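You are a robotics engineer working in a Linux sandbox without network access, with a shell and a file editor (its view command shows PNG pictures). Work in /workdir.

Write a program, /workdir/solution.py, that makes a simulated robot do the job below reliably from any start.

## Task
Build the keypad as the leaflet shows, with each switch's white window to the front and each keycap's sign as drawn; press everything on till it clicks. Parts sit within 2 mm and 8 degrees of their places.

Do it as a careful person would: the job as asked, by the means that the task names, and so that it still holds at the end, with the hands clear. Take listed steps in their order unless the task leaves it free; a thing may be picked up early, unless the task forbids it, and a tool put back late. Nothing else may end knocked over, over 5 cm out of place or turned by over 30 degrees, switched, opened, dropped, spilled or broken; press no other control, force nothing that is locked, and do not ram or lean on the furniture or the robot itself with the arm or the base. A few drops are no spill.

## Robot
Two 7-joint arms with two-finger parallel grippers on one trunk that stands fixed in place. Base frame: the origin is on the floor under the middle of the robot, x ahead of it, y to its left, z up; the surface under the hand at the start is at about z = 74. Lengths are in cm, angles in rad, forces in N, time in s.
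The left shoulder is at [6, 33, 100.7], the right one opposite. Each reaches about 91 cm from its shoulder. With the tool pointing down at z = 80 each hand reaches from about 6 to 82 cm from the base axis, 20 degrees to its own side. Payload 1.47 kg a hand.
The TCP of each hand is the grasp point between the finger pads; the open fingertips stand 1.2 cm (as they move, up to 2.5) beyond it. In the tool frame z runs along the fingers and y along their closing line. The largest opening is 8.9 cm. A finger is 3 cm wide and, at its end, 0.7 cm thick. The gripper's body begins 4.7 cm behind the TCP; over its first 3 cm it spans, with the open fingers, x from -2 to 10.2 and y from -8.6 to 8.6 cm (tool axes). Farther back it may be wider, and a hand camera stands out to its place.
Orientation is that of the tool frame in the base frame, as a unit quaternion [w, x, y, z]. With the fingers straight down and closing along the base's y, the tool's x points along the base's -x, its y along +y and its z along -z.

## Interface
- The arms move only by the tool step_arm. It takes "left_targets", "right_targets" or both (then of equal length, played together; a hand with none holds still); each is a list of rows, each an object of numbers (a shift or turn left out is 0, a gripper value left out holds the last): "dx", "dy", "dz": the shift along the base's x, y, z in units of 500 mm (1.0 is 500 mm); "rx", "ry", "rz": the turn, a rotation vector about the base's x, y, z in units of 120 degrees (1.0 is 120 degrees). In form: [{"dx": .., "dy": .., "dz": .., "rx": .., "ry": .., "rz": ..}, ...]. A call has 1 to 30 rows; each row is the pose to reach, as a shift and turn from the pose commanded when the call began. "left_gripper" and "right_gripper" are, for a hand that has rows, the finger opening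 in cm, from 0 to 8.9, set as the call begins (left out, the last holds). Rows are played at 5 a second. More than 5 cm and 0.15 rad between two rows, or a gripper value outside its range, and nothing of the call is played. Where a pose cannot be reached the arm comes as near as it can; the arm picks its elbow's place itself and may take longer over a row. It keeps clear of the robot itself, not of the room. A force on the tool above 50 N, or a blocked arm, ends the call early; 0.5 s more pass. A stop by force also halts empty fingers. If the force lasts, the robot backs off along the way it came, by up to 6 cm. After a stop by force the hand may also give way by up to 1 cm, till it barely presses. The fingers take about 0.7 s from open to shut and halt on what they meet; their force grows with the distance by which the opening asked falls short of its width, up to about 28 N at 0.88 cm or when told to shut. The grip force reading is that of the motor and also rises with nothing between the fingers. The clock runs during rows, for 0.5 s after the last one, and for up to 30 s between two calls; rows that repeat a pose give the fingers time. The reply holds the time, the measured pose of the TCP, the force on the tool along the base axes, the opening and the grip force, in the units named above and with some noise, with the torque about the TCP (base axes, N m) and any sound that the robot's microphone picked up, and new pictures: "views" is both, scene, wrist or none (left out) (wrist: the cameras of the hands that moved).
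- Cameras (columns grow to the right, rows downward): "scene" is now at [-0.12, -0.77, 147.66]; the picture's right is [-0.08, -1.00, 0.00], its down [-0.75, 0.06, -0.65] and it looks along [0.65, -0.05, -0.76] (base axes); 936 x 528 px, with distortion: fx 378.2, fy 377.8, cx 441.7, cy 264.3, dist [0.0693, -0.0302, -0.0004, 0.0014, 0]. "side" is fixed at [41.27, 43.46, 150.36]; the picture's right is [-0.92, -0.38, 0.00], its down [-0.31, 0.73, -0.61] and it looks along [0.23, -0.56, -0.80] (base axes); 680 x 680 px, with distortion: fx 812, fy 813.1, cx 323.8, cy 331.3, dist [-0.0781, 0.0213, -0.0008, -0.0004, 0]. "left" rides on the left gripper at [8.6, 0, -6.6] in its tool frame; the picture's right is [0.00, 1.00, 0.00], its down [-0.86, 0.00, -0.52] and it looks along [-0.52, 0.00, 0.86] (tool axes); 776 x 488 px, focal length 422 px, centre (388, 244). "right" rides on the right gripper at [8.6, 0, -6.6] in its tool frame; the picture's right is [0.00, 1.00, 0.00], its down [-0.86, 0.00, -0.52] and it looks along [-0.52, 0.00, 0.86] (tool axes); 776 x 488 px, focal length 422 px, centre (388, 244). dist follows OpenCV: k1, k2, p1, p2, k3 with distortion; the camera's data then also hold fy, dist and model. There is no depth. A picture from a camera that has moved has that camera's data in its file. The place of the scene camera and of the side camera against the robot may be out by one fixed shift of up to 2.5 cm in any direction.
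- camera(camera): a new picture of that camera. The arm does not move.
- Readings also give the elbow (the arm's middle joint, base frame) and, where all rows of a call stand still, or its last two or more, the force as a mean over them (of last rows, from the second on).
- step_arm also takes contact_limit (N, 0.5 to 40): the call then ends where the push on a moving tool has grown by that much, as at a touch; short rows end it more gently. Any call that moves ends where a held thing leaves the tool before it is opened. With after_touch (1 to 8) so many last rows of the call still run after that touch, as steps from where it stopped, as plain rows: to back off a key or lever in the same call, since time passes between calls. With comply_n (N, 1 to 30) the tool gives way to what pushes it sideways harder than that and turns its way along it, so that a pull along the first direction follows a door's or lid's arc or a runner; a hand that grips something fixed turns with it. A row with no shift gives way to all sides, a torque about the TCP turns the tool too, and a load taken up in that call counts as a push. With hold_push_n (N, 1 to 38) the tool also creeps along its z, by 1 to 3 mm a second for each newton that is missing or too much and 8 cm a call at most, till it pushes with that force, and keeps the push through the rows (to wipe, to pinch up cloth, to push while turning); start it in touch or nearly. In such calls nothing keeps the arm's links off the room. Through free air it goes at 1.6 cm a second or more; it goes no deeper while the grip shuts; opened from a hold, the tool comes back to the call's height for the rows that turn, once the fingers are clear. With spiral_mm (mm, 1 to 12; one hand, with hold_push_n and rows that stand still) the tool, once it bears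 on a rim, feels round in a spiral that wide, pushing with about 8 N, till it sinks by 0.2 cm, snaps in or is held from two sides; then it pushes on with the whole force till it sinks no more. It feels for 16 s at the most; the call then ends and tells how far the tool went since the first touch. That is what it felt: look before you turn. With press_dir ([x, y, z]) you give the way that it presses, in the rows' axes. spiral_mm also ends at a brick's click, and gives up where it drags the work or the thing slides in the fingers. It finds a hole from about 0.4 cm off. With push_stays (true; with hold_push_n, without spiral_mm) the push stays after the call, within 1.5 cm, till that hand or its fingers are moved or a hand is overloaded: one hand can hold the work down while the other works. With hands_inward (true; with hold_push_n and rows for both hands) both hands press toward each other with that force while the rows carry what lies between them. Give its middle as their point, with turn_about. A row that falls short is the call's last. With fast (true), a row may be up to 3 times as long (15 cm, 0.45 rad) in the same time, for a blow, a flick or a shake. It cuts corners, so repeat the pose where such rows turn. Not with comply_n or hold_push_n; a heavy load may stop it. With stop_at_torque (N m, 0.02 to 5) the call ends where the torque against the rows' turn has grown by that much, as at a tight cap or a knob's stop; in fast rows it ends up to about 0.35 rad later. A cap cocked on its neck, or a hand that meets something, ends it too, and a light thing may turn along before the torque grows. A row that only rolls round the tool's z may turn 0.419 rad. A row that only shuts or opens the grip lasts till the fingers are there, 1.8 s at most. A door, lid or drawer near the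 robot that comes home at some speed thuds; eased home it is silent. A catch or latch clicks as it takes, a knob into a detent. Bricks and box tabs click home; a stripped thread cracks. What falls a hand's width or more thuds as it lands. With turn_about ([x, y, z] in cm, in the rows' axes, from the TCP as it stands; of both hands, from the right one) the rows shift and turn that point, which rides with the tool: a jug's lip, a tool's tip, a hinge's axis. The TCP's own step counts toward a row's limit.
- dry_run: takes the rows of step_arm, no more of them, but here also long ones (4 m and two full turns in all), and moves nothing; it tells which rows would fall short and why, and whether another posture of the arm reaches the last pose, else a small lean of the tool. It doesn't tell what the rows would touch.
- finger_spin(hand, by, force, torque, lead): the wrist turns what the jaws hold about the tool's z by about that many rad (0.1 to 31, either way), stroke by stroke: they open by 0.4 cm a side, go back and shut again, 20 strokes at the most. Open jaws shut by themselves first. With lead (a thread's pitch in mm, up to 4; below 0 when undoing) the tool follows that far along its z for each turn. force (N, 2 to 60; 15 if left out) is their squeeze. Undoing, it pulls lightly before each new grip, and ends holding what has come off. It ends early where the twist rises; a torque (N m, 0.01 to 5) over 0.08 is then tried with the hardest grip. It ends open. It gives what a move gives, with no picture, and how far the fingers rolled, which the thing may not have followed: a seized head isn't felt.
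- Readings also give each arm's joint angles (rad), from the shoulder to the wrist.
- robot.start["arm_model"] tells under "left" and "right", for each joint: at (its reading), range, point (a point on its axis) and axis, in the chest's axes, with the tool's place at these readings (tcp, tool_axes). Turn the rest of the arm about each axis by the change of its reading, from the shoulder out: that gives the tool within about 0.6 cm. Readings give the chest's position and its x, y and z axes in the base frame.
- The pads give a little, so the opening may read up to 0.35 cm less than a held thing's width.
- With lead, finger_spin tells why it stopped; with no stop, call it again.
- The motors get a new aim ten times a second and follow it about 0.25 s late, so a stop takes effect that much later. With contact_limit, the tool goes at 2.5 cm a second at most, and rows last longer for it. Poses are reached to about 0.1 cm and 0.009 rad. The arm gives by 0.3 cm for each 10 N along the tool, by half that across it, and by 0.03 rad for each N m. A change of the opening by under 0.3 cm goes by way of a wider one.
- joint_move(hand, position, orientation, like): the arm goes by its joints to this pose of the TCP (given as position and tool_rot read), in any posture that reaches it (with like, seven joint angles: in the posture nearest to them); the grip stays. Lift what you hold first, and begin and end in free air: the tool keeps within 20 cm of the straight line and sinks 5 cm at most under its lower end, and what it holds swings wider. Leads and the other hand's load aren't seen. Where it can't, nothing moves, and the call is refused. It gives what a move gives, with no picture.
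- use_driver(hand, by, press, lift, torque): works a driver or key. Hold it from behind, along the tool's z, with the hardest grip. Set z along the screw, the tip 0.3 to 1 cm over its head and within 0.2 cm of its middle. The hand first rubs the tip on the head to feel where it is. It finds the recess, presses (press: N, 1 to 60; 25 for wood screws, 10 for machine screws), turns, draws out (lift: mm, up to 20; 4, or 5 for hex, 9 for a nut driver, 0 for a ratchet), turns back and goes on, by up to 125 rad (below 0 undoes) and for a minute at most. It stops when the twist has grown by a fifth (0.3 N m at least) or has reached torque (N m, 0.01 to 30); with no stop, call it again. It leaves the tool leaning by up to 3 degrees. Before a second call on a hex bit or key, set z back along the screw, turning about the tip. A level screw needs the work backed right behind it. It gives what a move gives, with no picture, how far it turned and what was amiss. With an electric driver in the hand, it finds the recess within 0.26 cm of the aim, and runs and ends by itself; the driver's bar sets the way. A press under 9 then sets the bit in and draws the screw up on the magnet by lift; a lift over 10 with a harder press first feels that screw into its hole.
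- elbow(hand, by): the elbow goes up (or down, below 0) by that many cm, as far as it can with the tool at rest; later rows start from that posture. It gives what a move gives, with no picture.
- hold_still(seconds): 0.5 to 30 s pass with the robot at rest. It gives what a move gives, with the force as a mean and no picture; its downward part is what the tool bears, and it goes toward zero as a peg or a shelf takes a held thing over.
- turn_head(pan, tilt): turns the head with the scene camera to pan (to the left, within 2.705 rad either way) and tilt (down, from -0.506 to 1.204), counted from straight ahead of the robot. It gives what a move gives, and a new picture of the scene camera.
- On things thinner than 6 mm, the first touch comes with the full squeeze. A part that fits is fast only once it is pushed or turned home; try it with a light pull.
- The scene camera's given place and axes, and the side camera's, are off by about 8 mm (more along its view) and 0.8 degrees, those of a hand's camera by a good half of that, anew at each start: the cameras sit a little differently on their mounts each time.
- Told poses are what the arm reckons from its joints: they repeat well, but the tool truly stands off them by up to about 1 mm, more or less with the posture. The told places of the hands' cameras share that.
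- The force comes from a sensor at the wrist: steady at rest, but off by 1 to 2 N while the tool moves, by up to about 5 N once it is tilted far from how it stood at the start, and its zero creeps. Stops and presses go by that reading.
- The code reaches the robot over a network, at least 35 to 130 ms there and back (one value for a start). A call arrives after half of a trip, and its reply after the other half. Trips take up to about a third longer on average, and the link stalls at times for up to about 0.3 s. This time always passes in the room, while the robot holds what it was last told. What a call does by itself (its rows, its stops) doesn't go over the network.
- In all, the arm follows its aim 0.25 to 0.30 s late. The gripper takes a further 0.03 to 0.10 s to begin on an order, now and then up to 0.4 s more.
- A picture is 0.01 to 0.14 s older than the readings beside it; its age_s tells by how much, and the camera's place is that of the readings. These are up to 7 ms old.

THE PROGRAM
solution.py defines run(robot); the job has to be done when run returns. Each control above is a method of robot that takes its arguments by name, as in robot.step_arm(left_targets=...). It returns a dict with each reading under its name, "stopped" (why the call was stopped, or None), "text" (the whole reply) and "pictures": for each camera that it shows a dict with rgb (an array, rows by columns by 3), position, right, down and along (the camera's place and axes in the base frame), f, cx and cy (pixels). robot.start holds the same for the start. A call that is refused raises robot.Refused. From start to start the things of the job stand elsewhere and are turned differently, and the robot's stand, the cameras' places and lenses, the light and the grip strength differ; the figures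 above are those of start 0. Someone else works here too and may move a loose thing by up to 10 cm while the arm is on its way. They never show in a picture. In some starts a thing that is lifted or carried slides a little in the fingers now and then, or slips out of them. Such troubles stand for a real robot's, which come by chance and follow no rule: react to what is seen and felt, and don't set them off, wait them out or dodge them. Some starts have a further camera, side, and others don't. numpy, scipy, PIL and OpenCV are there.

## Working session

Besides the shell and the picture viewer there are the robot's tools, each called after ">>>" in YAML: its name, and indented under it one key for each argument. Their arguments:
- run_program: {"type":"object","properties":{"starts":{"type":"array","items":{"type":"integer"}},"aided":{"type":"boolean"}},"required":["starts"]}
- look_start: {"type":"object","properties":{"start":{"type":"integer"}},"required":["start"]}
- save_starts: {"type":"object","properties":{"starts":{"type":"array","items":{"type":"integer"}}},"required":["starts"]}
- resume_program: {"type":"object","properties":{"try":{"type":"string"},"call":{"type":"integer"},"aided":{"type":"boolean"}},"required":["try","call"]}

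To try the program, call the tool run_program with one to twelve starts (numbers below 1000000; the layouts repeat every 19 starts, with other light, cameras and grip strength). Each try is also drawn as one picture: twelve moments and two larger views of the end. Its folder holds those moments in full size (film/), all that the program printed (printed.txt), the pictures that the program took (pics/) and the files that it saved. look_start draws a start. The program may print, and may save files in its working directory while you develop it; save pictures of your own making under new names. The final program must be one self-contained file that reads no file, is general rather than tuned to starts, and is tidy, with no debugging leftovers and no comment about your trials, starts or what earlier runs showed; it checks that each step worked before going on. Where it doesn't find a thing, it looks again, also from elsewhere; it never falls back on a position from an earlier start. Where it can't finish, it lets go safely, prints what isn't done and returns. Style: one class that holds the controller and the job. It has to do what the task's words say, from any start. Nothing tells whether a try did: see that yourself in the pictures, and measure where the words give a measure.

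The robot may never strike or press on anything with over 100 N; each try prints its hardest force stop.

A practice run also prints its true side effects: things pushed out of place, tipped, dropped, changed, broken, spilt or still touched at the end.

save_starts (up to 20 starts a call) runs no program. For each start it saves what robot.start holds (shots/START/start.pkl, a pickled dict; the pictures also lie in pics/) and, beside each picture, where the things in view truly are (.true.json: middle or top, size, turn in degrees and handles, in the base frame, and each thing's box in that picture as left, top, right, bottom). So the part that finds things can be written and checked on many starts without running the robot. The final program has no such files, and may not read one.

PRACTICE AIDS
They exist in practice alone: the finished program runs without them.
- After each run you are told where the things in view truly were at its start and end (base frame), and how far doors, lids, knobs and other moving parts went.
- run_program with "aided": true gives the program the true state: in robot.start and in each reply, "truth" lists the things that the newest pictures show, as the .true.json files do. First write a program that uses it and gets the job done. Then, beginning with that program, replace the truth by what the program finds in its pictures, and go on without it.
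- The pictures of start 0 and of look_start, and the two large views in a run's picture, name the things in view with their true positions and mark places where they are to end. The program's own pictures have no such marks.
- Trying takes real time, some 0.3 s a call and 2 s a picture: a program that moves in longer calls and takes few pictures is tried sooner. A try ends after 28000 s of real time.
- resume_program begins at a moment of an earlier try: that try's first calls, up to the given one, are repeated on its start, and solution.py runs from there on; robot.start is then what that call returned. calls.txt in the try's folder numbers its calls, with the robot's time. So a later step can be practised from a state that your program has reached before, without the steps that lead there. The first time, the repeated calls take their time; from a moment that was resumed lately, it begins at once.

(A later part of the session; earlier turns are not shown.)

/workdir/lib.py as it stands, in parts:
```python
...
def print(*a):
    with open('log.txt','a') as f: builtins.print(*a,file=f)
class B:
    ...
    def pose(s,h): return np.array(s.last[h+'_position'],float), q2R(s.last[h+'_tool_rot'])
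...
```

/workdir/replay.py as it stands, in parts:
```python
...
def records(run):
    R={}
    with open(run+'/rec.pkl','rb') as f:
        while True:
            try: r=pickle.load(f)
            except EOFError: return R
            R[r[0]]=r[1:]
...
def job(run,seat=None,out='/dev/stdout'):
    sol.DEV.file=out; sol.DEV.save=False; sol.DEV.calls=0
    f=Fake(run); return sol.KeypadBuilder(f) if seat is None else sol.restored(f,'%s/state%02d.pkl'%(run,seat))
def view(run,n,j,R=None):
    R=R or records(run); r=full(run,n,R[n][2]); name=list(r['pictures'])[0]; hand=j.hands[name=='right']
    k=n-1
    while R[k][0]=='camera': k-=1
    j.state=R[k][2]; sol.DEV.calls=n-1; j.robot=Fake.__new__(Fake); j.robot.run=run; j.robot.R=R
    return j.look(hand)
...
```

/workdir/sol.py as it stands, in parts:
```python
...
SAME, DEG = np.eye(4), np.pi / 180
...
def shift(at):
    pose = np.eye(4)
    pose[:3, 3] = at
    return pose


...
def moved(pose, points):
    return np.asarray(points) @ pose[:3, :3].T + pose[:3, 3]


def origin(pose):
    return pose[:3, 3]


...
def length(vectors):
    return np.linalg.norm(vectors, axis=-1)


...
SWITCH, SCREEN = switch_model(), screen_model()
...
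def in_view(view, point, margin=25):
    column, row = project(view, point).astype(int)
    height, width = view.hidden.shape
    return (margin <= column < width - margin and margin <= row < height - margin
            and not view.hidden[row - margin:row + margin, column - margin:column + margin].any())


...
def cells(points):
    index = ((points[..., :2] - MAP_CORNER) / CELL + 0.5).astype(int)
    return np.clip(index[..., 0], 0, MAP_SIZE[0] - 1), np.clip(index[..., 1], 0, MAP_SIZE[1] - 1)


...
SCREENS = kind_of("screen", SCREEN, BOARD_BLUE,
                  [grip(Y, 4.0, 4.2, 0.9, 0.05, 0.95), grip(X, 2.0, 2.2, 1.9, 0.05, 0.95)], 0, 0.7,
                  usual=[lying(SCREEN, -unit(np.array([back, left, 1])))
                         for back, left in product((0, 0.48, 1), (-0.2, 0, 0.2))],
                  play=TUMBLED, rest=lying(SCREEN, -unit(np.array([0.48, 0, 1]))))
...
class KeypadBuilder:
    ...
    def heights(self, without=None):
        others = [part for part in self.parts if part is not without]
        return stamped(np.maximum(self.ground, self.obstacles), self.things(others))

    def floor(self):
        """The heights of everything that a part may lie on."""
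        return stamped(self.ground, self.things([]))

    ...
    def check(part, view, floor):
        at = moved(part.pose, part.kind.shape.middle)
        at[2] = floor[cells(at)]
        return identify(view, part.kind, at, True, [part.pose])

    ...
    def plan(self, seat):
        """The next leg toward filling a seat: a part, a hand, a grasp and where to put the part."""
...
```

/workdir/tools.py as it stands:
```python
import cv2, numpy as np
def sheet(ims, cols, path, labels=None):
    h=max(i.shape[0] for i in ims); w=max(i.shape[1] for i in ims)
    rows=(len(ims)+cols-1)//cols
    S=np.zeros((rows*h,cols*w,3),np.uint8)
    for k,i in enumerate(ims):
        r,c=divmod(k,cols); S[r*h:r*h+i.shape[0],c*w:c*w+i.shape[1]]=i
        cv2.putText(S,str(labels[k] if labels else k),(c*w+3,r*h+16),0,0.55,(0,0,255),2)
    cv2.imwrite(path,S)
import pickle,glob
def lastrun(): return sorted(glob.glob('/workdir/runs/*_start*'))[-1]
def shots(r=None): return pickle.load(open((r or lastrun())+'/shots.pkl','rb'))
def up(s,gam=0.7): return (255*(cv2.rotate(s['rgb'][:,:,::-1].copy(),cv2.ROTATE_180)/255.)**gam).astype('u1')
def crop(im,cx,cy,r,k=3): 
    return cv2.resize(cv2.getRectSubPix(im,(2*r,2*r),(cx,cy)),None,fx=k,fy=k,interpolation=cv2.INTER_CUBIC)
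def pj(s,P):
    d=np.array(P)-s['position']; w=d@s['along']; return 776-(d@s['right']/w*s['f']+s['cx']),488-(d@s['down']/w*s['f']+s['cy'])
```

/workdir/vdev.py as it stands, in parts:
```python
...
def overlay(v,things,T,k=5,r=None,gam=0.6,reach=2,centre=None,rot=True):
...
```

View /workdir/v/fin011.png

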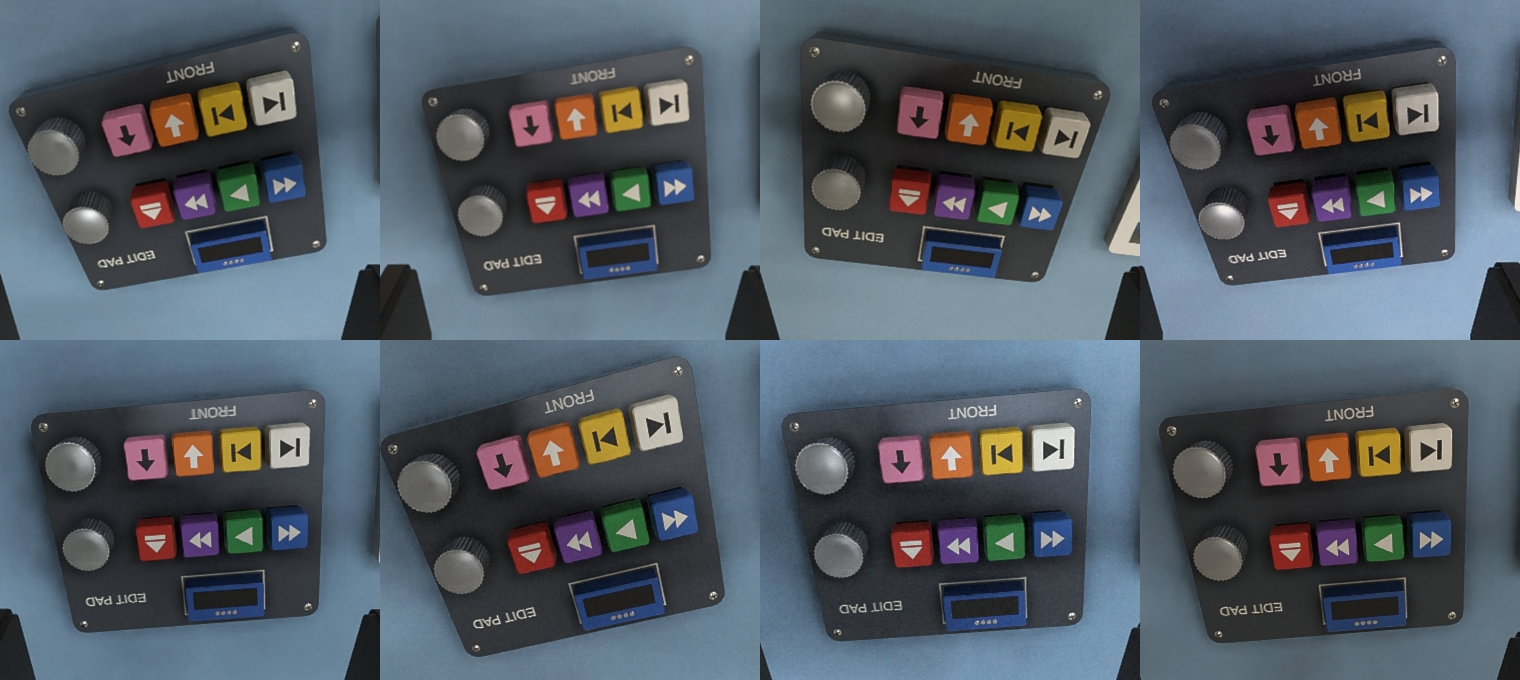

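```bash
cd /workdir; sed -n 125,175p runs/011_start11/log.txt | cut -c1-170; echo; grep -n -B22 -A22 "seat shows switch" runs/011_start3/log.txt | cut -c1-170
```

```text
 131  195.3       settle [-0.04 -0.00 -0.02 0.005 0.001 0.000]
 132  196.3    gripped 1.41 [2.40 -0.30 1.00] [-0.00 0.01 0.02 0.005 -0.002 0.000]
 135  200.3    in hand 0.55 [-0.03 -0.00 -0.02 0.007 0.003 0.000] w 1.41
 135  200.3    follow body [-0.07 0.01 0.01 -0.000 0.001 0.002] 0.81
 136  201.8       press [0.05 0.10 0.92 -0.004 -0.004 -0.001] [-0.50 0.70 0.30] 
 137  202.7       press [-0.01 -0.06 0.68 0.004 -0.004 -0.001] [-0.20 0.70 0.60] 
 138  203.5       press [-0.01 0.04 0.34 -0.003 0.009 -0.001] [-0.20 0.50 0.30] 
 139  204.4       press [0.01 0.05 0.15 -0.003 0.006 0.000] [-0.20 0.70 0.50] 
 140  205.2       press [0.03 0.05 0.10 -0.003 0.003 -0.001] [-0.60 0.90 2.70] 
 141  206.0       NOTE heard: snap
 141  206.0       press [0.01 0.07 -0.01 -0.007 0.002 -0.001] [-0.40 0.80 4.40] CLICK
 142  206.8       eased [0.02 0.07 -0.01 -0.004 0.005 -0.001] [1.00 -0.20 -0.80] [-0.14 0.12 -0.40]
 143  207.9       let go [0.01 0.08 0.09 -0.004 0.005 -0.001] [0.40 -0.50 -0.20] 2.31
 144  209.1 ==== seat 6 cpu 50.98
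 144  209.1 plan switch left cost 2.47 from [71.65 7.18 75.66] to [65.87 -7.33 76.37] grasp [0.00 -0.17 2.85] lean 10.00 own 1.35
 146  211.1    follow tray [0.01 -0.00 -0.01 0.001 -0.001 -0.000] 0.80
 146  211.1    seen 0.84 [-0.01 0.01 -0.02 0.000 0.000 -0.002]
 148  213.6       settle [-0.04 -0.01 -0.04 0.000 -0.001 0.000]
 149  214.6    gripped 1.43 [1.60 0.80 0.30] [-0.01 0.03 -0.01 0.003 -0.004 -0.002]
 150  216.2       NOTE stopped in row 3 (left hand): the held thing left the tool; the commanded pose is now the measured one
 150  216.2 TROUBLE the part slipped out of the fingers
 153  220.5    follow body [-0.25 -0.13 -0.05 0.000 0.000 0.006] 0.80
 153  220.5    follow tray [-0.37 -0.11 0.02 0.000 0.000 0.008] 0.86
 153  220.5    follow tray [-0.42 -0.06 -0.02 0.000 -0.000 -0.000] 0.89
 153  220.5    noticed switch 0.72 [71.28 7.17 75.66 -0.001 -0.001 0.043]
 153  220.5 plan switch left cost 2.47 from [71.28 7.17 75.66] to [65.61 -7.48 76.32] grasp [0.00 -0.17 2.85] lean 10.00 own 1.35
 155  226.1    follow tray [-0.04 0.01 -0.03 0.000 -0.000 0.000] 0.71
 155  226.1    seen 0.63 [-0.02 -0.38 0.55 -0.23 -0.16 0.004]
 155  226.1 plan switch left cost 2.56 from [71.26 3.89 75.63] to [65.61 -7.48 76.32] grasp [0.00 -0.17 2.85] lean 10.00 own 1.35
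 157  229.5    follow tray [0.01 0.01 -0.03 0.000 0.000 -0.001] 0.71
 157  229.5    seen 0.84 [0.01 0.02 -0.03 0.001 -0.000 0.011]
 159  232.0       settle [-0.01 0.05 -0.04 -0.002 -0.002 0.001]
 160  233.0    gripped 1.41 [0.20 0.10 2.40] [0.01 0.04 -0.01 -0.000 -0.000 -0.000]
 163  236.5    in hand 0.63 [-0.04 0.00 -0.04 -0.000 0.003 0.001] w 1.41
 163  236.5    follow body [-0.07 0.04 0.02 -0.000 0.001 -0.000] 0.79
 164  237.6       press [-0.02 0.01 0.89 -0.003 0.003 0.005] [-0.10 0.20 0.30] 
 165  238.4       press [-0.03 -0.00 0.71 -0.001 -0.008 -0.005] [-0.10 0.10 0.10] 
 166  239.3       press [0.03 0.04 0.39 0.008 0.003 0.005] [0.20 0.10 0.00] 
 167  240.1       press [0.00 0.02 0.17 0.007 0.004 0.002] [0.10 -0.10 0.00] 
 168  240.9       press [0.03 -0.02 0.12 0.007 0.001 0.004] [-0.70 0.50 2.70] 
 169  241.8       NOTE heard: snap
 169  241.8       press [0.03 0.01 0.03 0.003 -0.000 0.003] [0.40 -0.30 4.20] CLICK
 170  242.6       eased [0.04 0.01 0.04 0.007 0.004 0.005] [0.30 -0.30 0.60] [-0.09 0.10 -0.39]
 171  243.6       let go [0.04 0.01 0.02 0.007 0.004 0.005] [0.20 -0.10 -0.10] 2.31
 172  244.8 ==== seat 7 cpu 56.17
 172  244.8 plan switch left cost 3.08 from [71.27 6.79 76.19] to [65.56 -9.55 76.34] grasp [0.00 -0.18 2.77] lean 10.00 own 0.95
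 174  246.8    follow tray [-0.00 -0.09 0.07 -0.000 0.000 -0.000] 0.71
 174  246.8    seen 0.89 [-0.06 0.22 -0.52 0.24 0.16 -0.031]
 174  246.8 plan switch left cost 2.92 from [71.21 7.01 75.67] to [65.56 -9.55 76.34] grasp [0.00 -0.17 2.85] lean 10.00 own 1.35
 176  248.7    follow tray [-0.01 0.08 -0.01 0.000 -0.000 0.002] 0.85
 176  248.7    seen 0.83 [-0.01 0.10 -0.02 0.001 -0.000 -0.005]

149- 156  215.9    follow tray [0.11 -0.07 -0.01 0.000 0.000 -0.003] 0.89
150- 156  215.9    seen 0.83 [0.16 -0.07 -0.01 -0.000 0.001 -0.000]
151- 158  218.5       settle [0.04 0.03 0.00 -0.003 -0.003 0.004]
152- 159  219.5    gripped 1.41 [-0.30 0.20 0.40] [0.03 0.03 -0.01 -0.003 -0.003 0.004]
153- 163  230.3    in hand 0.54 [-0.25 -0.02 -0.24 -0.018 0.024 0.000] w 1.41
154- 163  230.3    follow body [0.04 -0.03 -0.01 0.000 0.001 -0.002] 0.78
155- 164  231.8       press [-0.01 0.04 0.84 0.003 -0.002 -0.005] [0.50 0.50 -0.20] 
156- 165  232.6       press [0.02 -0.02 0.67 -0.005 0.000 0.003] [-0.10 0.00 1.60] 
157- 166  233.4       press [0.01 -0.06 0.64 -0.004 -0.004 0.003] [0.10 0.50 4.80] 
158- 167  234.2       press [0.01 -0.09 0.62 -0.004 -0.004 0.003] [-0.90 0.00 8.50] 
159- 168  235.0       eased [0.03 -0.10 0.65 -0.005 0.000 0.003] [-0.50 0.10 2.80] [-0.14 0.03 -0.45]
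160- 171  236.8    in hand 0.62 [0.03 0.03 0.38 0.026 -0.028 -0.000] w 1.41
161- 171  236.8    follow body [-0.00 -0.06 -0.01 0.000 0.001 -0.000] 0.76
162- 172  237.9       press [-0.01 -0.05 0.93 0.007 0.007 -0.002] [0.30 0.00 -0.10] 
163- 173  238.7       press [-0.03 0.07 0.68 -0.004 -0.001 0.008] [0.10 -0.20 -0.30] 
164- 174  239.5       press [-0.01 0.04 0.42 -0.004 -0.001 -0.002] [-0.10 0.00 -0.20] 
165- 175  240.3       press [0.04 -0.06 0.31 0.006 -0.002 -0.002] [0.30 -0.50 1.80] 
166- 176  241.1       press [0.03 -0.05 0.28 0.006 -0.005 0.001] [0.50 0.30 6.40] 
167- 177  241.9       press [0.04 -0.05 0.27 0.009 -0.005 0.001] [-1.10 -0.10 10.40] 
168- 178  242.7       eased [0.05 -0.04 0.29 0.006 -0.002 -0.002] [-0.90 -0.60 4.40] [-0.11 -0.09 -0.46]
169- 179  244.1       let go [0.04 -0.02 0.30 0.006 -0.002 -0.002] [-0.40 0.70 0.30] 2.28
170- 183  254.1    follow body [0.01 0.00 -0.04 -0.000 0.000 -0.000] 0.75
171: 183  254.1    seat shows switch 0.42 [0.12 0.88 0.12]
172- 185  255.7    follow body [-0.02 -0.04 -0.06 -0.000 0.000 0.001] 0.84
173- 185  255.7    follow tray [-0.06 -0.04 -0.06 -0.000 0.000 0.001] 0.94
174- 185  255.7    follow tray [-0.07 -0.13 -0.01 -0.000 0.000 -0.003] 0.94
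175- 185  255.7    noticed switch 0.84 [56.30 -9.82 76.31 0.000 0.000 0.025]
176- 185  255.7 plan switch right cost 1.41 from [56.30 -9.82 76.31] to [55.91 -9.51 76.31] grasp [0.00 -0.60 2.68] lean 0.00 own 0.87
177- 187  261.7    seen 0.81 [-0.17 0.21 0.78 0.010 -0.009 0.003]
178- 187  261.7 plan switch right cost 1.23 from [56.13 -9.61 77.09] to [55.91 -9.51 76.31] grasp [0.00 -0.60 2.60] lean 0.00 own 0.59
179- 189  264.6    seen 0.86 [0.00 -0.01 -0.00 -0.000 -0.001 -0.008]
180- 191  267.0       settle [-0.09 0.01 -0.06 -0.004 -0.002 0.006]
181- 192  267.8       settle [0.04 0.01 -0.05 -0.002 -0.004 -0.006]
182- 193  268.8    gripped 1.41 [0.00 0.20 0.10] [-0.04 0.02 0.05 0.001 0.002 -0.004]
183- 196  271.2    in hand 0.69 [0.05 -0.01 0.08 -0.007 -0.023 -0.001] w 1.41
184- 196  271.2    follow body [0.04 -0.01 0.08 0.001 0.002 -0.000] 0.83
185- 197  272.4       press [0.03 0.03 0.91 0.002 -0.001 -0.002] [-0.40 0.30 0.10] 
186- 198  273.2       press [0.00 0.02 0.69 0.001 0.001 -0.000] [-0.20 0.30 0.50] 
187- 199  273.9       press [-0.04 0.09 0.42 0.005 -0.001 -0.000] [-0.50 2.20 1.20] 
188- 200  274.7       NOTE heard: snap
189- 200  274.7       press [-0.07 0.13 0.21 0.001 0.001 -0.002] [-1.20 1.80 1.80] CLICK
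190- 201  275.5       eased [-0.06 0.13 0.21 0.002 -0.001 -0.000] [-2.00 2.20 1.30] [0.01 0.07 -0.04]
191- 202  276.5       let go [-0.07 0.02 0.19 0.001 0.001 -0.000] [-0.30 0.20 0.50] 2.28
192- 203  277.7 ==== seat 8 cpu 58.53
193- 203  277.7 BIG TROUBLE no hand can take the screen to its seat
```

```bash
cd /workdir; for s in 3 16 5; do echo "== $s"; grep -n "screen\|BIG\|fixture" runs/011_start$s/log.txt | cut -c1-170; done
```

```text
== 3
4:  28   35.6 fixture 0.80 [58.75 8.72 75.64 -0.000 -0.000 -3.14]
5:  28   35.6 fixture 0.93 [69.17 11.03 75.60 0.000 0.000 0.003]
19:  28   35.6    noticed screen 0.90 [43.04 -12.99 75.03 -2.03 0.25 2.25]
193: 203  277.7 BIG TROUBLE no hand can take the screen to its seat
197: 224  302.3 fixture 0.93 [58.67 8.72 75.65 -0.000 -0.000 -3.14]
198: 224  302.3 fixture 0.91 [69.12 11.03 75.61 0.000 0.000 0.006]
199: 224  302.3    noticed screen 0.89 [43.12 -12.98 74.99 -0.14 -1.57 -0.16]
200: 224  302.3 plan screen left cost 9.09 from [43.12 -12.98 74.99] to [50.43 0.60 75.13] grasp [1.71 0.00 2.26] lean 30.00 own 1.36
213: 244  345.3 plan screen right cost 1.72 from [50.43 0.60 75.13] to [63.83 -6.32 76.37] grasp [0.19 0.00 2.71] lean 5.00 own 0.86
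391: 437  575.4    seat shows screen 0.79 [0.00 0.02 0.00]
== 16
4:  28   44.3 fixture 0.82 [68.71 13.77 75.78 -0.000 -0.000 -3.14]
5:  28   44.3 fixture 0.89 [79.28 16.08 75.58 0.000 0.000 0.003]
10:  28   44.3    noticed screen 0.83 [76.29 12.25 74.95 -0.27 -0.39 -1.15]
178: 184  258.8 BIG TROUBLE no hand can take the screen to its seat
182: 206  287.5 fixture 0.92 [68.75 13.77 75.71 0.000 0.000 0.002]
183: 206  287.5 fixture 0.89 [79.28 16.09 75.57 0.000 0.000 0.002]
184: 206  287.5    noticed screen 0.85 [75.95 12.22 75.43 -0.30 -0.39 -1.15]
185: 206  287.5 plan screen left cost 8.50 from [75.95 12.22 75.43] to [60.47 5.10 75.08] grasp [1.19 0.00 2.63] lean 15.00 own 1.43
199: 226  338.9 plan screen right cost 3.37 from [60.47 5.10 75.08] to [73.59 -1.25 76.32] grasp [0.01 0.00 2.75] lean 10.00 own 0.92
377: 418  566.7    seat shows screen 0.79 [0.01 0.02 0.01]
== 5
4:  28   35.6 fixture 0.80 [58.69 3.69 75.80 -0.000 -0.000 -3.14]
5:  28   35.6 fixture 0.92 [69.15 6.02 75.66 0.000 0.000 0.008]
7:  28   35.6    noticed screen 0.87 [74.97 10.42 75.54 0.37 -0.33 1.47]
173: 179  227.4 BIG TROUBLE no hand can take the screen to its seat
177: 201  255.7 fixture 0.92 [58.61 3.70 75.79 -0.000 -0.000 -3.14]
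178: 201  255.7 fixture 0.93 [69.15 6.01 75.57 0.000 0.000 0.015]
179: 201  255.7    noticed screen 0.85 [75.41 10.40 74.96 0.36 -0.36 1.47]
180: 201  255.7 plan screen left cost 8.83 from [75.41 10.40 74.96] to [50.73 -4.50 75.15] grasp [2.20 0.00 1.77] lean 60.00 own 1.42
193: 219  293.7 plan screen right cost 1.76 from [50.73 -4.50 75.15] to [63.73 -11.41 76.39] grasp [0.19 0.00 2.71] lean 5.00 own 0.86
376: 421  537.2    seat shows screen 0.77 [0.01 0.04 0.01]
```

```bash
cd /workdir; cat t_scr.py | head -50; cat vdev.py | head -70; sed -n 193,230p runs/011_start3/log.txt | cut -c1-170
```

```text
from replay import *; from sol import *; from vdev import overlay,sheet,calview,shots
import glob,json,sys
TR={}
for k in range(19):
    for f in glob.glob('shots/%d/pics/*.true.json'%k):
        d=json.load(open(f)); d=d if isinstance(d,list) else d.get('things',d)
        for t in d:
            if 'screen' in t['name']: TR[k]=t
ims=[];lab=[]
def test(v,n,c=None):
    t=TR[n%19]; c=np.array(t['centre']) if c is None else np.array(c)
    if not in_view(v,c,12): return
    sc,P=identify(v,SCREENS,np.array([c[0]+.4,c[1]-.4,74.7 if c[2]>75.1 else 74]),1.4,True)
    if P is None: return
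    o=overlay(v,[(SCREEN,SAME)],P,k=3); ims.append(cv2.resize(o,(228,228))); lab.append('%d %d e%.1f'%(n,100*sc,length(moved(P,SCREEN.middle)-c)))
for run,ns,c in (('runs/010_start3',[190,196],[50.8,.9,75.3]),('runs/010_start3',[174],None),('runs/010_start17',[166,171],None),('runs/010_start11',[233],None)):
    j=job(run,0); R=records(run)
    for n in ns: test(view(run,n,j,R),int(run[14:]),c)
for run in sorted(glob.glob('runs/010_*')):
    j=job(run,0); R=records(run)
    for n in [n for n in R if R[n][0]=='camera' and n<=28][::2]: test(view(run,n,j,R),int(run[14:]))
for run in sorted(glob.glob('runs/00[78]_*')):
    for s in shots(run)[:1]: test(calview(run[5:],s),int(run[14:]))
sheet(ims,7,'v/a.png',lab)
import pickle, numpy as np, cv2, sol
from sol import *
from tools import sheet, shots
from lib import q2R
np.set_printoptions(suppress=True,precision=3,linewidth=200)
BA=pickle.load(open('/workdir/ba0.pkl','rb'))[1]
import os
CAL=pickle.load(open('/workdir/cal17.pkl','rb')) if os.path.exists('/workdir/cal17.pkl') else dict(left=BA[:6],right=BA[6:12])
def toolpose(s):
    h=s['cam']; T=np.eye(4); T[:3,:3]=q2R(s['read'][h+'_tool_rot']); T[:3,3]=s['read'][h+'_position']; return T
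def mkview(s,cal=None):
    T=np.eye(4); T[:3,:3]=np.stack([s['right'],s['down'],s['along']],1); T[:3,3]=s['position']
    if cal is None: cal=CAL[s['cam']]
    v=Record(rgb=s['rgb'].astype('f4'),f=s['f'],centre=np.array([s['cx'],s['cy']])-.5,pose=T@nudged(np.eye(4),cal),told=T,hidden=np.zeros(s['rgb'].shape[:2],'u1'))
    v.tool=toolpose(s); v.width=s['read'][s['cam']+'_gripper_width']
    v.hidden=cover(v,[(s,v.tool@T) for T in finger_poses(v.width) for s in (FINGER,KNUCKLE)])
    return v
def overlay(v,things,T,k=5,r=None,gam=0.6,reach=2,centre=None,rot=True):
    rel=inverse(v.pose)@T
    c=pixels(v,moved(rel@things[0][1],things[0][0].middle if centre is None else centre))
    if r is None: r=int(things[0][0].radius*v.f/length(origin(rel))*1.1)+4
    x0,y0=int(c[0]-r),int(c[1]-r)
    im=cv2.warpAffine(v.rgb[:,:,::-1].copy(),np.array([[k,0,-k*x0+(k-1)/2],[0,k,-k*y0+(k-1)/2]],float),(int(2*r*k),int(2*r*k)),flags=cv2.INTER_CUBIC)
    im=(255*np.clip(im/255.,0,1)**gam).astype('u1')
    p=edge_targets(v,things,rel,reach)
    if p is not None:
        pts,tg,n,w,tr=p; sp=pixels(v,moved(rel,pts))
        for a,b,nn,t,ww in zip(sp,tg,n,tr,w):
            q=(a-[x0,y0]+.5)*k-.5; d=nn[::-1]*[1,-1]*k*0.6
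            col=(0,255,0) if t>.5 and length(a-b)<.9 else (0,0,255) if t>.5 else (255,0,255)
            cv2.line(im,tuple(((q-d)*16).astype(int).tolist()),tuple(((q+d)*16).astype(int).tolist()),col,1,cv2.LINE_AA,4)
    return cv2.rotate(im,cv2.ROTATE_180) if rot else im
def wire(v,things,k=2,gam=.6):
    im=cv2.resize((255*np.clip(v.rgb[:,:,::-1]/255.,0,1)**gam).astype('u1'),None,fx=k,fy=k,interpolation=cv2.INTER_CUBIC)
    lab=np.zeros(im.shape[:2],'i4'); n=1
    for s,T in things:
        paint(lab,v,s,inverse(v.pose)@T,(n+s.group).tolist(),k); n+=len(s.colours)
    e=(lab!=np.roll(lab,1,0))|(lab!=np.roll(lab,1,1)); im[e]=(0,255,0)
    return cv2.rotate(im,cv2.ROTATE_180)
I4=np.eye(4)
from scipy.spatial import cKDTree
def shapefit(build,g,obs,sig=None,its=(6,3,3,2,2,2),gs=0.1,verbose=True):
    """build(g)->dict name->shape ; obs: list of Record(views,name,T,sigmas[,axes]); free poses + shared dims"""
    keys=list(g); g0=dict(g); g=dict(g)
    for o in obs: o.T0=o.T.copy(); o.x=np.zeros(6)
    P=lambda o,x:nudged(o.T0,(x.reshape(2,3)@getattr(o,'axes',I4)[:3,:3].T).ravel())
    for it,r in enumerate(its):
        S=build(g); dS=[build({**g,k:g[k]+1e-6}) for k in keys]
        ng=len(keys); n=ng+6*len(obs); H=np.zeros((n,n)); b=np.zeros(n); allm=[]
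        for j,o in enumerate(obs):
            sh=S[o.name]; tree=cKDTree(sh.spots); idx=np.r_[np.arange(ng),ng+6*j+np.arange(6)]
            o.x=o.x.copy()
            if it==0:
                cams=[inverse(v.pose) for v in o.views]
                o.x,_=align([(v,[(sh,I4)]) for v in o.views],lambda x:[c@P(o,x) for c in cams],o.sigmas,(getattr(o,'reach',8),3,2))
            o.share=[]
            for v in o.views:
                c=inverse(v.pose); p=edge_targets(v,[(sh,I4)],c@P(o,o.x),min(r,3))
                if len(p[0])==0: continue
                pts,tg,nn,w,tr=p; k=tree.query(pts)[1]
                f=lambda s,x:((pixels(v,moved(c@P(o,x),s.spots[k]))-tg)*nn).sum(1)
                m=f(sh,o.x); J=np.array([(f(d[o.name],o.x)-m)/1e-6 if len(d[o.name].spots)==len(sh.spots) else 0*m for d in dS]+[(f(sh,o.x+e)-m)/1e-4 for e in 1e-4*np.eye(6)])
                W=J*w*tr*EDGE_WEIGHT/(1+(m/(r/3))**2); H[np.ix_(idx,idx)]+=W@J.T; b[idx]+=W@m; allm.append(m[tr>.5]); o.share.append(np.average(tr*(abs(m)<.9),weights=w))
        sg=np.r_[[ (sig or {}).get(k,gs) for k in keys],np.concatenate([o.sigmas for o in obs])]
        cur=np.r_[[g[k]-g0[k] for k in keys],np.concatenate([o.x for o in obs])]
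        Hi=np.linalg.inv(H+np.diag(sg**-2.)); d=-Hi@(b+cur/sg**2)
        for i,k in enumerate(keys): g[k]+=d[i]
        for j,o in enumerate(obs): o.x=o.x+d[ng+6*j:ng+6*j+6]; o.T=P(o,o.x)
        if verbose: print(it,'median miss',np.median(abs(np.concatenate(allm))).round(3),'share',np.mean([np.mean(o.share) for o in obs if o.share]).round(3))
    print(', '.join('%s=%.3f(%.0f)'%(k,g[k],1000*np.sqrt(Hi[i,i])) for i,k in enumerate(keys)))
 203  277.7 BIG TROUBLE no hand can take the screen to its seat
 205  285.1    follow body [-0.02 0.04 -0.02 -0.000 0.000 0.001] 0.82
 205  285.1    follow tray [0.06 0.08 0.02 0.000 0.000 0.000] 0.86
 205  285.1    follow tray [0.11 0.10 0.00 0.000 -0.000 -0.000] 0.95
 224  302.3 fixture 0.93 [58.67 8.72 75.65 -0.000 -0.000 -3.14]
 224  302.3 fixture 0.91 [69.12 11.03 75.61 0.000 0.000 0.006]
 224  302.3    noticed screen 0.89 [43.12 -12.98 74.99 -0.14 -1.57 -0.16]
 224  302.3 plan screen left cost 9.09 from [43.12 -12.98 74.99] to [50.43 0.60 75.13] grasp [1.71 0.00 2.26] lean 30.00 own 1.36
 228  324.8    seen 0.84 [-0.00 0.05 -0.11 -0.025 0.037 -0.004]
 230  327.6       settle [0.04 -0.00 0.02 0.003 -0.002 -0.001]
 231  329.1    gripped 4.01 [0.40 -0.50 0.30] [0.03 0.02 0.02 0.003 0.001 -0.001]
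 235  337.1    in hand 0.82 [0.02 0.00 -0.02 0.007 0.012 -0.002] w 4.01
 236  338.4       press [-0.01 -0.03 0.99 -0.002 0.006 0.003] [0.10 -0.30 0.30] 
 237  339.1       press [0.07 0.01 0.77 0.008 -0.006 -0.006] [0.10 -0.10 0.50] 
 238  339.9       press [-0.05 0.04 0.54 -0.000 0.006 0.004] [0.10 -0.10 0.40] 
 239  340.7       press [-0.04 0.05 0.33 -0.000 0.006 0.002] [0.30 0.40 0.50] 
 240  341.5       press [0.02 0.00 0.06 0.002 0.004 0.002] [0.30 -0.10 1.60] 
 241  342.3       press [0.00 0.00 0.05 -0.000 0.000 0.004] [0.50 -0.20 3.70] 
 242  343.1       eased [0.01 0.00 0.06 -0.000 0.004 0.004] [0.30 -0.20 1.30] [-0.08 0.10 -0.26]
 243  344.1       let go [0.00 0.00 0.06 -0.000 0.004 0.004] [1.00 -0.40 0.80] 4.88
 244  345.3 plan screen right cost 1.72 from [50.43 0.60 75.13] to [63.83 -6.32 76.37] grasp [0.19 0.00 2.71] lean 5.00 own 0.86
 247  351.2    seen 0.89 [-0.11 0.04 0.03 -0.001 -0.032 -0.009]
 249  354.1       settle [-0.08 0.04 -0.02 -0.001 -0.003 -0.003]
 250  354.9       settle [0.02 0.01 -0.03 -0.001 -0.003 0.005]
 251  356.4    gripped 4.01 [-0.50 0.40 0.50] [0.02 0.02 -0.02 -0.001 -0.003 0.005]
 255  364.7    in hand 0.91 [-0.01 0.00 -0.00 0.004 0.001 0.000] w 4.01
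 255  364.7    follow body [-0.07 -0.03 0.00 0.001 0.000 0.001] 0.67
 256  366.0       press [0.02 -0.04 1.07 0.001 0.005 -0.002] [0.20 0.00 0.30] 
 257  366.8       press [-0.03 0.09 0.81 -0.001 -0.005 -0.002] [0.00 0.00 0.20] 
 258  367.5       press [0.05 -0.03 0.66 0.001 0.005 -0.002] [-0.50 0.60 1.20] 
 259  368.3       press [0.00 -0.01 0.33 0.001 0.003 -0.002] [0.90 0.50 0.70] 
 260  369.1       press [0.02 0.01 0.18 0.001 0.003 -0.002] [-0.20 -0.10 2.10] 
 261  369.9       NOTE heard: snap
 261  369.9       press [0.01 0.01 0.09 0.001 -0.001 -0.002] [0.90 0.40 4.00] CLICK
 262  370.7       eased [0.01 0.01 0.09 0.001 -0.001 -0.002] [2.40 0.60 2.30] [-0.02 -0.02 -0.18]
 263  371.7       let go [-0.05 -0.01 -0.04 0.000 0.001 -0.004] [-0.40 0.50 -0.10] 4.88
 264  372.9 ==== seat 9 cpu 79.98
 264  372.9 plan red keycap right cost 0.85 from [51.62 -17.95 74.66] to [59.86 -9.50 76.97] grasp [0.00 -0.00 2.77] lean 0.00 own 0.68
```

```bash
cd /workdir; cat > t_scr2.py <<'E'
from replay import *; from sol import *; from vdev import overlay,sheet
ims=[];lab=[]
for s,near in ((3,228),(16,None),(5,None)):
    run='runs/011_start%d'%s
    j=job(run,8); R=records(run)
    scr=[p for p in j.parts if p.kind is SCREENS][0]
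    cams=[n for n in R if R[n][0]=='camera']
    print(s,[n for n in cams if n<30], scr.pose.round(2))
    big={3:203,16:184,5:179}[s]
    for n in [n for n in cams if n<30 or big<n<big+32]:
        v=view(run,n,j,R)
        if in_view(v,moved(scr.pose,SCREEN.middle),15):
            sc,P=j.check(scr,v,j.floor())
            print('   ',n,round(sc,2),moved(P,SCREEN.middle).round(2),P[2,:3].round(2),'low',moved(P,SCREEN.points)[:,2].min().round(2), 'd',length(origin(P)-origin(v.pose)).round(0))
            ims.append(cv2.resize(overlay(v,[(SCREEN,SAME)],P,k=3),(220,220))); lab.append('%d/%d %d'%(s,n,100*sc))
sheet(ims,8,'v/a.png',lab)
E
python t_scr2.py
```

```text
3 [3, 5, 7, 9, 12, 14, 16, 18, 21, 23, 26, 28] [[ -0.1   -0.18  -0.98  43.08]
 [ -0.19  -0.96   0.2  -13.06]
 [ -0.98   0.21   0.06  75.13]
 [  0.     0.     0.     1.  ]]
    12 0.97 [ 42.91 -12.97  75.18] [-0.99  0.07  0.1 ] low 74.04 d 36.0
    14 0.92 [ 42.91 -12.87  75.14] [-0.99 -0.11  0.13] low 73.94 d 37.0
    23 0.77 [ 42.97 -12.88  75.07] [ 1.   -0.01 -0.05] low 74.01 d 25.0
    28 0.79 [ 42.99 -12.96  75.  ] [-1.   -0.02  0.02] low 73.97 d 30.0
    209 0.87 [ 42.99 -12.83  75.12] [-0.98  0.18 -0.03] low 73.78 d 42.0
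    218 0.96 [ 42.94 -12.97  75.18] [-1.    0.06  0.02] low 74.07 d 36.0
    220 0.95 [ 42.99 -12.83  75.14] [-0.98 -0.19  0.05] low 73.8 d 36.0
    228 0.78 [ 42.97 -12.89  74.88] [ 1.   -0.02  0.03] low 73.85 d 16.0
16 [3, 5, 7, 9, 12, 14, 16, 18, 21, 23, 26, 28] [[ 0.35  0.92 -0.16 76.29]
 [-0.83  0.39  0.4  12.25]
 [ 0.43 -0.    0.9  74.95]
 [ 0.    0.    0.    1.  ]]
    3 0.83 [76.29 12.3  75.05] [ 0.43 -0.01  0.9 ] low 74.43 d 46.0
    5 0.84 [76.37 12.19 75.06] [0.45 0.   0.9 ] low 74.45 d 46.0
    7 0.82 [76.35 12.27 75.03] [ 0.42 -0.    0.91] low 74.41 d 46.0
    9 0.81 [76.37 12.33 75.02] [ 0.44 -0.    0.9 ] low 74.4 d 46.0
    12 0.79 [75.96 12.44 75.05] [0.43 0.   0.9 ] low 74.43 d 51.0
    14 0.79 [75.88 12.42 75.08] [ 0.43 -0.    0.9 ] low 74.46 d 55.0
    16 0.78 [76.06 12.43 75.03] [0.43 0.   0.9 ] low 74.41 d 54.0
    18 0.8 [76.09 12.41 75.02] [0.43 0.01 0.9 ] low 74.39 d 51.0
    21 0.8 [76.47 12.54 75.05] [0.42 0.02 0.91] low 74.41 d 31.0
    26 0.87 [76.01 12.41 75.13] [0.43 0.   0.9 ] low 74.51 d 30.0
    187 0.86 [75.91 12.31 75.06] [0.43 0.   0.9 ] low 74.44 d 34.0
    191 0.85 [75.91 12.3  75.58] [ 0.44 -0.03  0.9 ] low 74.95 d 41.0
    193 0.84 [76.23 12.25 75.09] [0.43 0.   0.9 ] low 74.47 d 42.0
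    195 0.86 [76.27 12.25 75.09] [0.43 0.   0.9 ] low 74.47 d 42.0
    197 0.85 [75.93 12.29 75.61] [ 0.46 -0.02  0.89] low 74.97 d 41.0
    200 0.79 [75.99 12.39 75.08] [ 0.43 -0.    0.9 ] low 74.46 d 48.0
    202 0.8 [75.87 12.4  75.09] [ 0.42 -0.    0.91] low 74.46 d 52.0
    204 0.81 [75.99 12.42 75.1 ] [0.42 0.   0.91] low 74.47 d 51.0
    206 0.82 [76.05 12.42 75.04] [0.43 0.01 0.9 ] low 74.42 d 48.0
    210 0.92 [76.08 12.19 75.29] [ 0.43 -0.01  0.9 ] low 74.66 d 15.0
5 [3, 5, 7, 9, 12, 14, 16, 18, 21, 23, 26, 28] [[ 0.08 -1.    0.01 74.97]
 [ 0.9   0.07 -0.44 10.42]
 [ 0.43  0.04  0.9  75.54]
 [ 0.    0.    0.    1.  ]]
    3 0.87 [75.01 10.35 75.64] [0.44 0.04 0.9 ] low 75.0 d 44.0
    5 0.81 [75.03 10.38 75.62] [0.44 0.05 0.9 ] low 74.95 d 44.0
    7 0.82 [75.01 10.38 75.62] [0.43 0.05 0.9 ] low 74.97 d 44.0
    9 0.84 [75.08 10.32 75.47] [0.46 0.04 0.89] low 74.8 d 44.0
    14 0.92 [74.97  9.73 75.58] [0.43 0.04 0.9 ] low 74.94 d 51.0
    16 0.91 [75.07  9.8  75.66] [0.44 0.03 0.9 ] low 75.02 d 50.0
    18 0.88 [75.05  9.88 75.64] [0.43 0.03 0.9 ] low 75.0 d 47.0
    186 0.84 [75.05 10.36 75.47] [0.47 0.04 0.88] low 74.78 d 46.0
    188 0.82 [75.02 10.4  75.63] [0.44 0.04 0.89] low 74.97 d 47.0
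    190 0.8 [75.   10.4  75.51] [0.46 0.06 0.89] low 74.8 d 46.0
    192 0.82 [74.86 10.37 75.62] [0.43 0.05 0.9 ] low 74.97 d 46.0
    197 0.93 [74.87  9.69 75.64] [0.43 0.04 0.9 ] low 75.0 d 53.0
    199 0.92 [75.04  9.79 75.66] [0.43 0.03 0.9 ] low 75.01 d 52.0
    201 0.91 [74.93  9.84 75.7 ] [0.43 0.03 0.9 ] low 75.07 d 49.0
    204 0.93 [75.35 10.31 75.36] [0.45 0.01 0.89] low 74.75 d 16.0
```

```bash
cd /workdir; cat > t_scr3.py <<'E'
from replay import *; from sol import *
ims=[]
for s in (3,16,5):
    run='runs/011_start%d'%s
    j=job(run,8); scr=[p for p in j.parts if p.kind is SCREENS][0]
    def tr(tag):
        try: j.plan(j.seats[8])
        except RuntimeError as e: print(s,tag,e)
    H=j.heights(); c=cells(origin(scr.pose)); 
    im=np.clip((H[max(c[0]-150,0):c[0]+150,c[1]-150:c[1]+150]-74)*50,0,255).astype('u1'); ims.append(cv2.resize(cv2.applyColorMap(im,cv2.COLORMAP_JET)[::-1,::-1],(450,450)))
    tr('as is'); ob=j.obstacles.copy(); j.obstacles[:]=0; tr('no obst'); j.obstacles=ob
    P=scr.pose
    for dz in (-.3,.3):
        scr.pose=shift(dz*Z)@P; tr('dz %s'%dz)
cv2.imwrite('v/a.png',np.hstack(ims))
E
python t_scr3.py
```

```text
3 as is no hand can take the screen to its seat
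3 no obst no hand can take the screen to its seat
3 dz -0.3 no hand can take the screen to its seat
3 dz 0.3 no hand can take the screen to its seat
16 as is no hand can take the screen to its seat
16 no obst no hand can take the screen to its seat
16 dz -0.3 no hand can take the screen to its seat
16 dz 0.3 no hand can take the screen to its seat
5 as is no hand can take the screen to its seat
5 no obst no hand can take the screen to its seat
5 dz -0.3 no hand can take the screen to its seat
```

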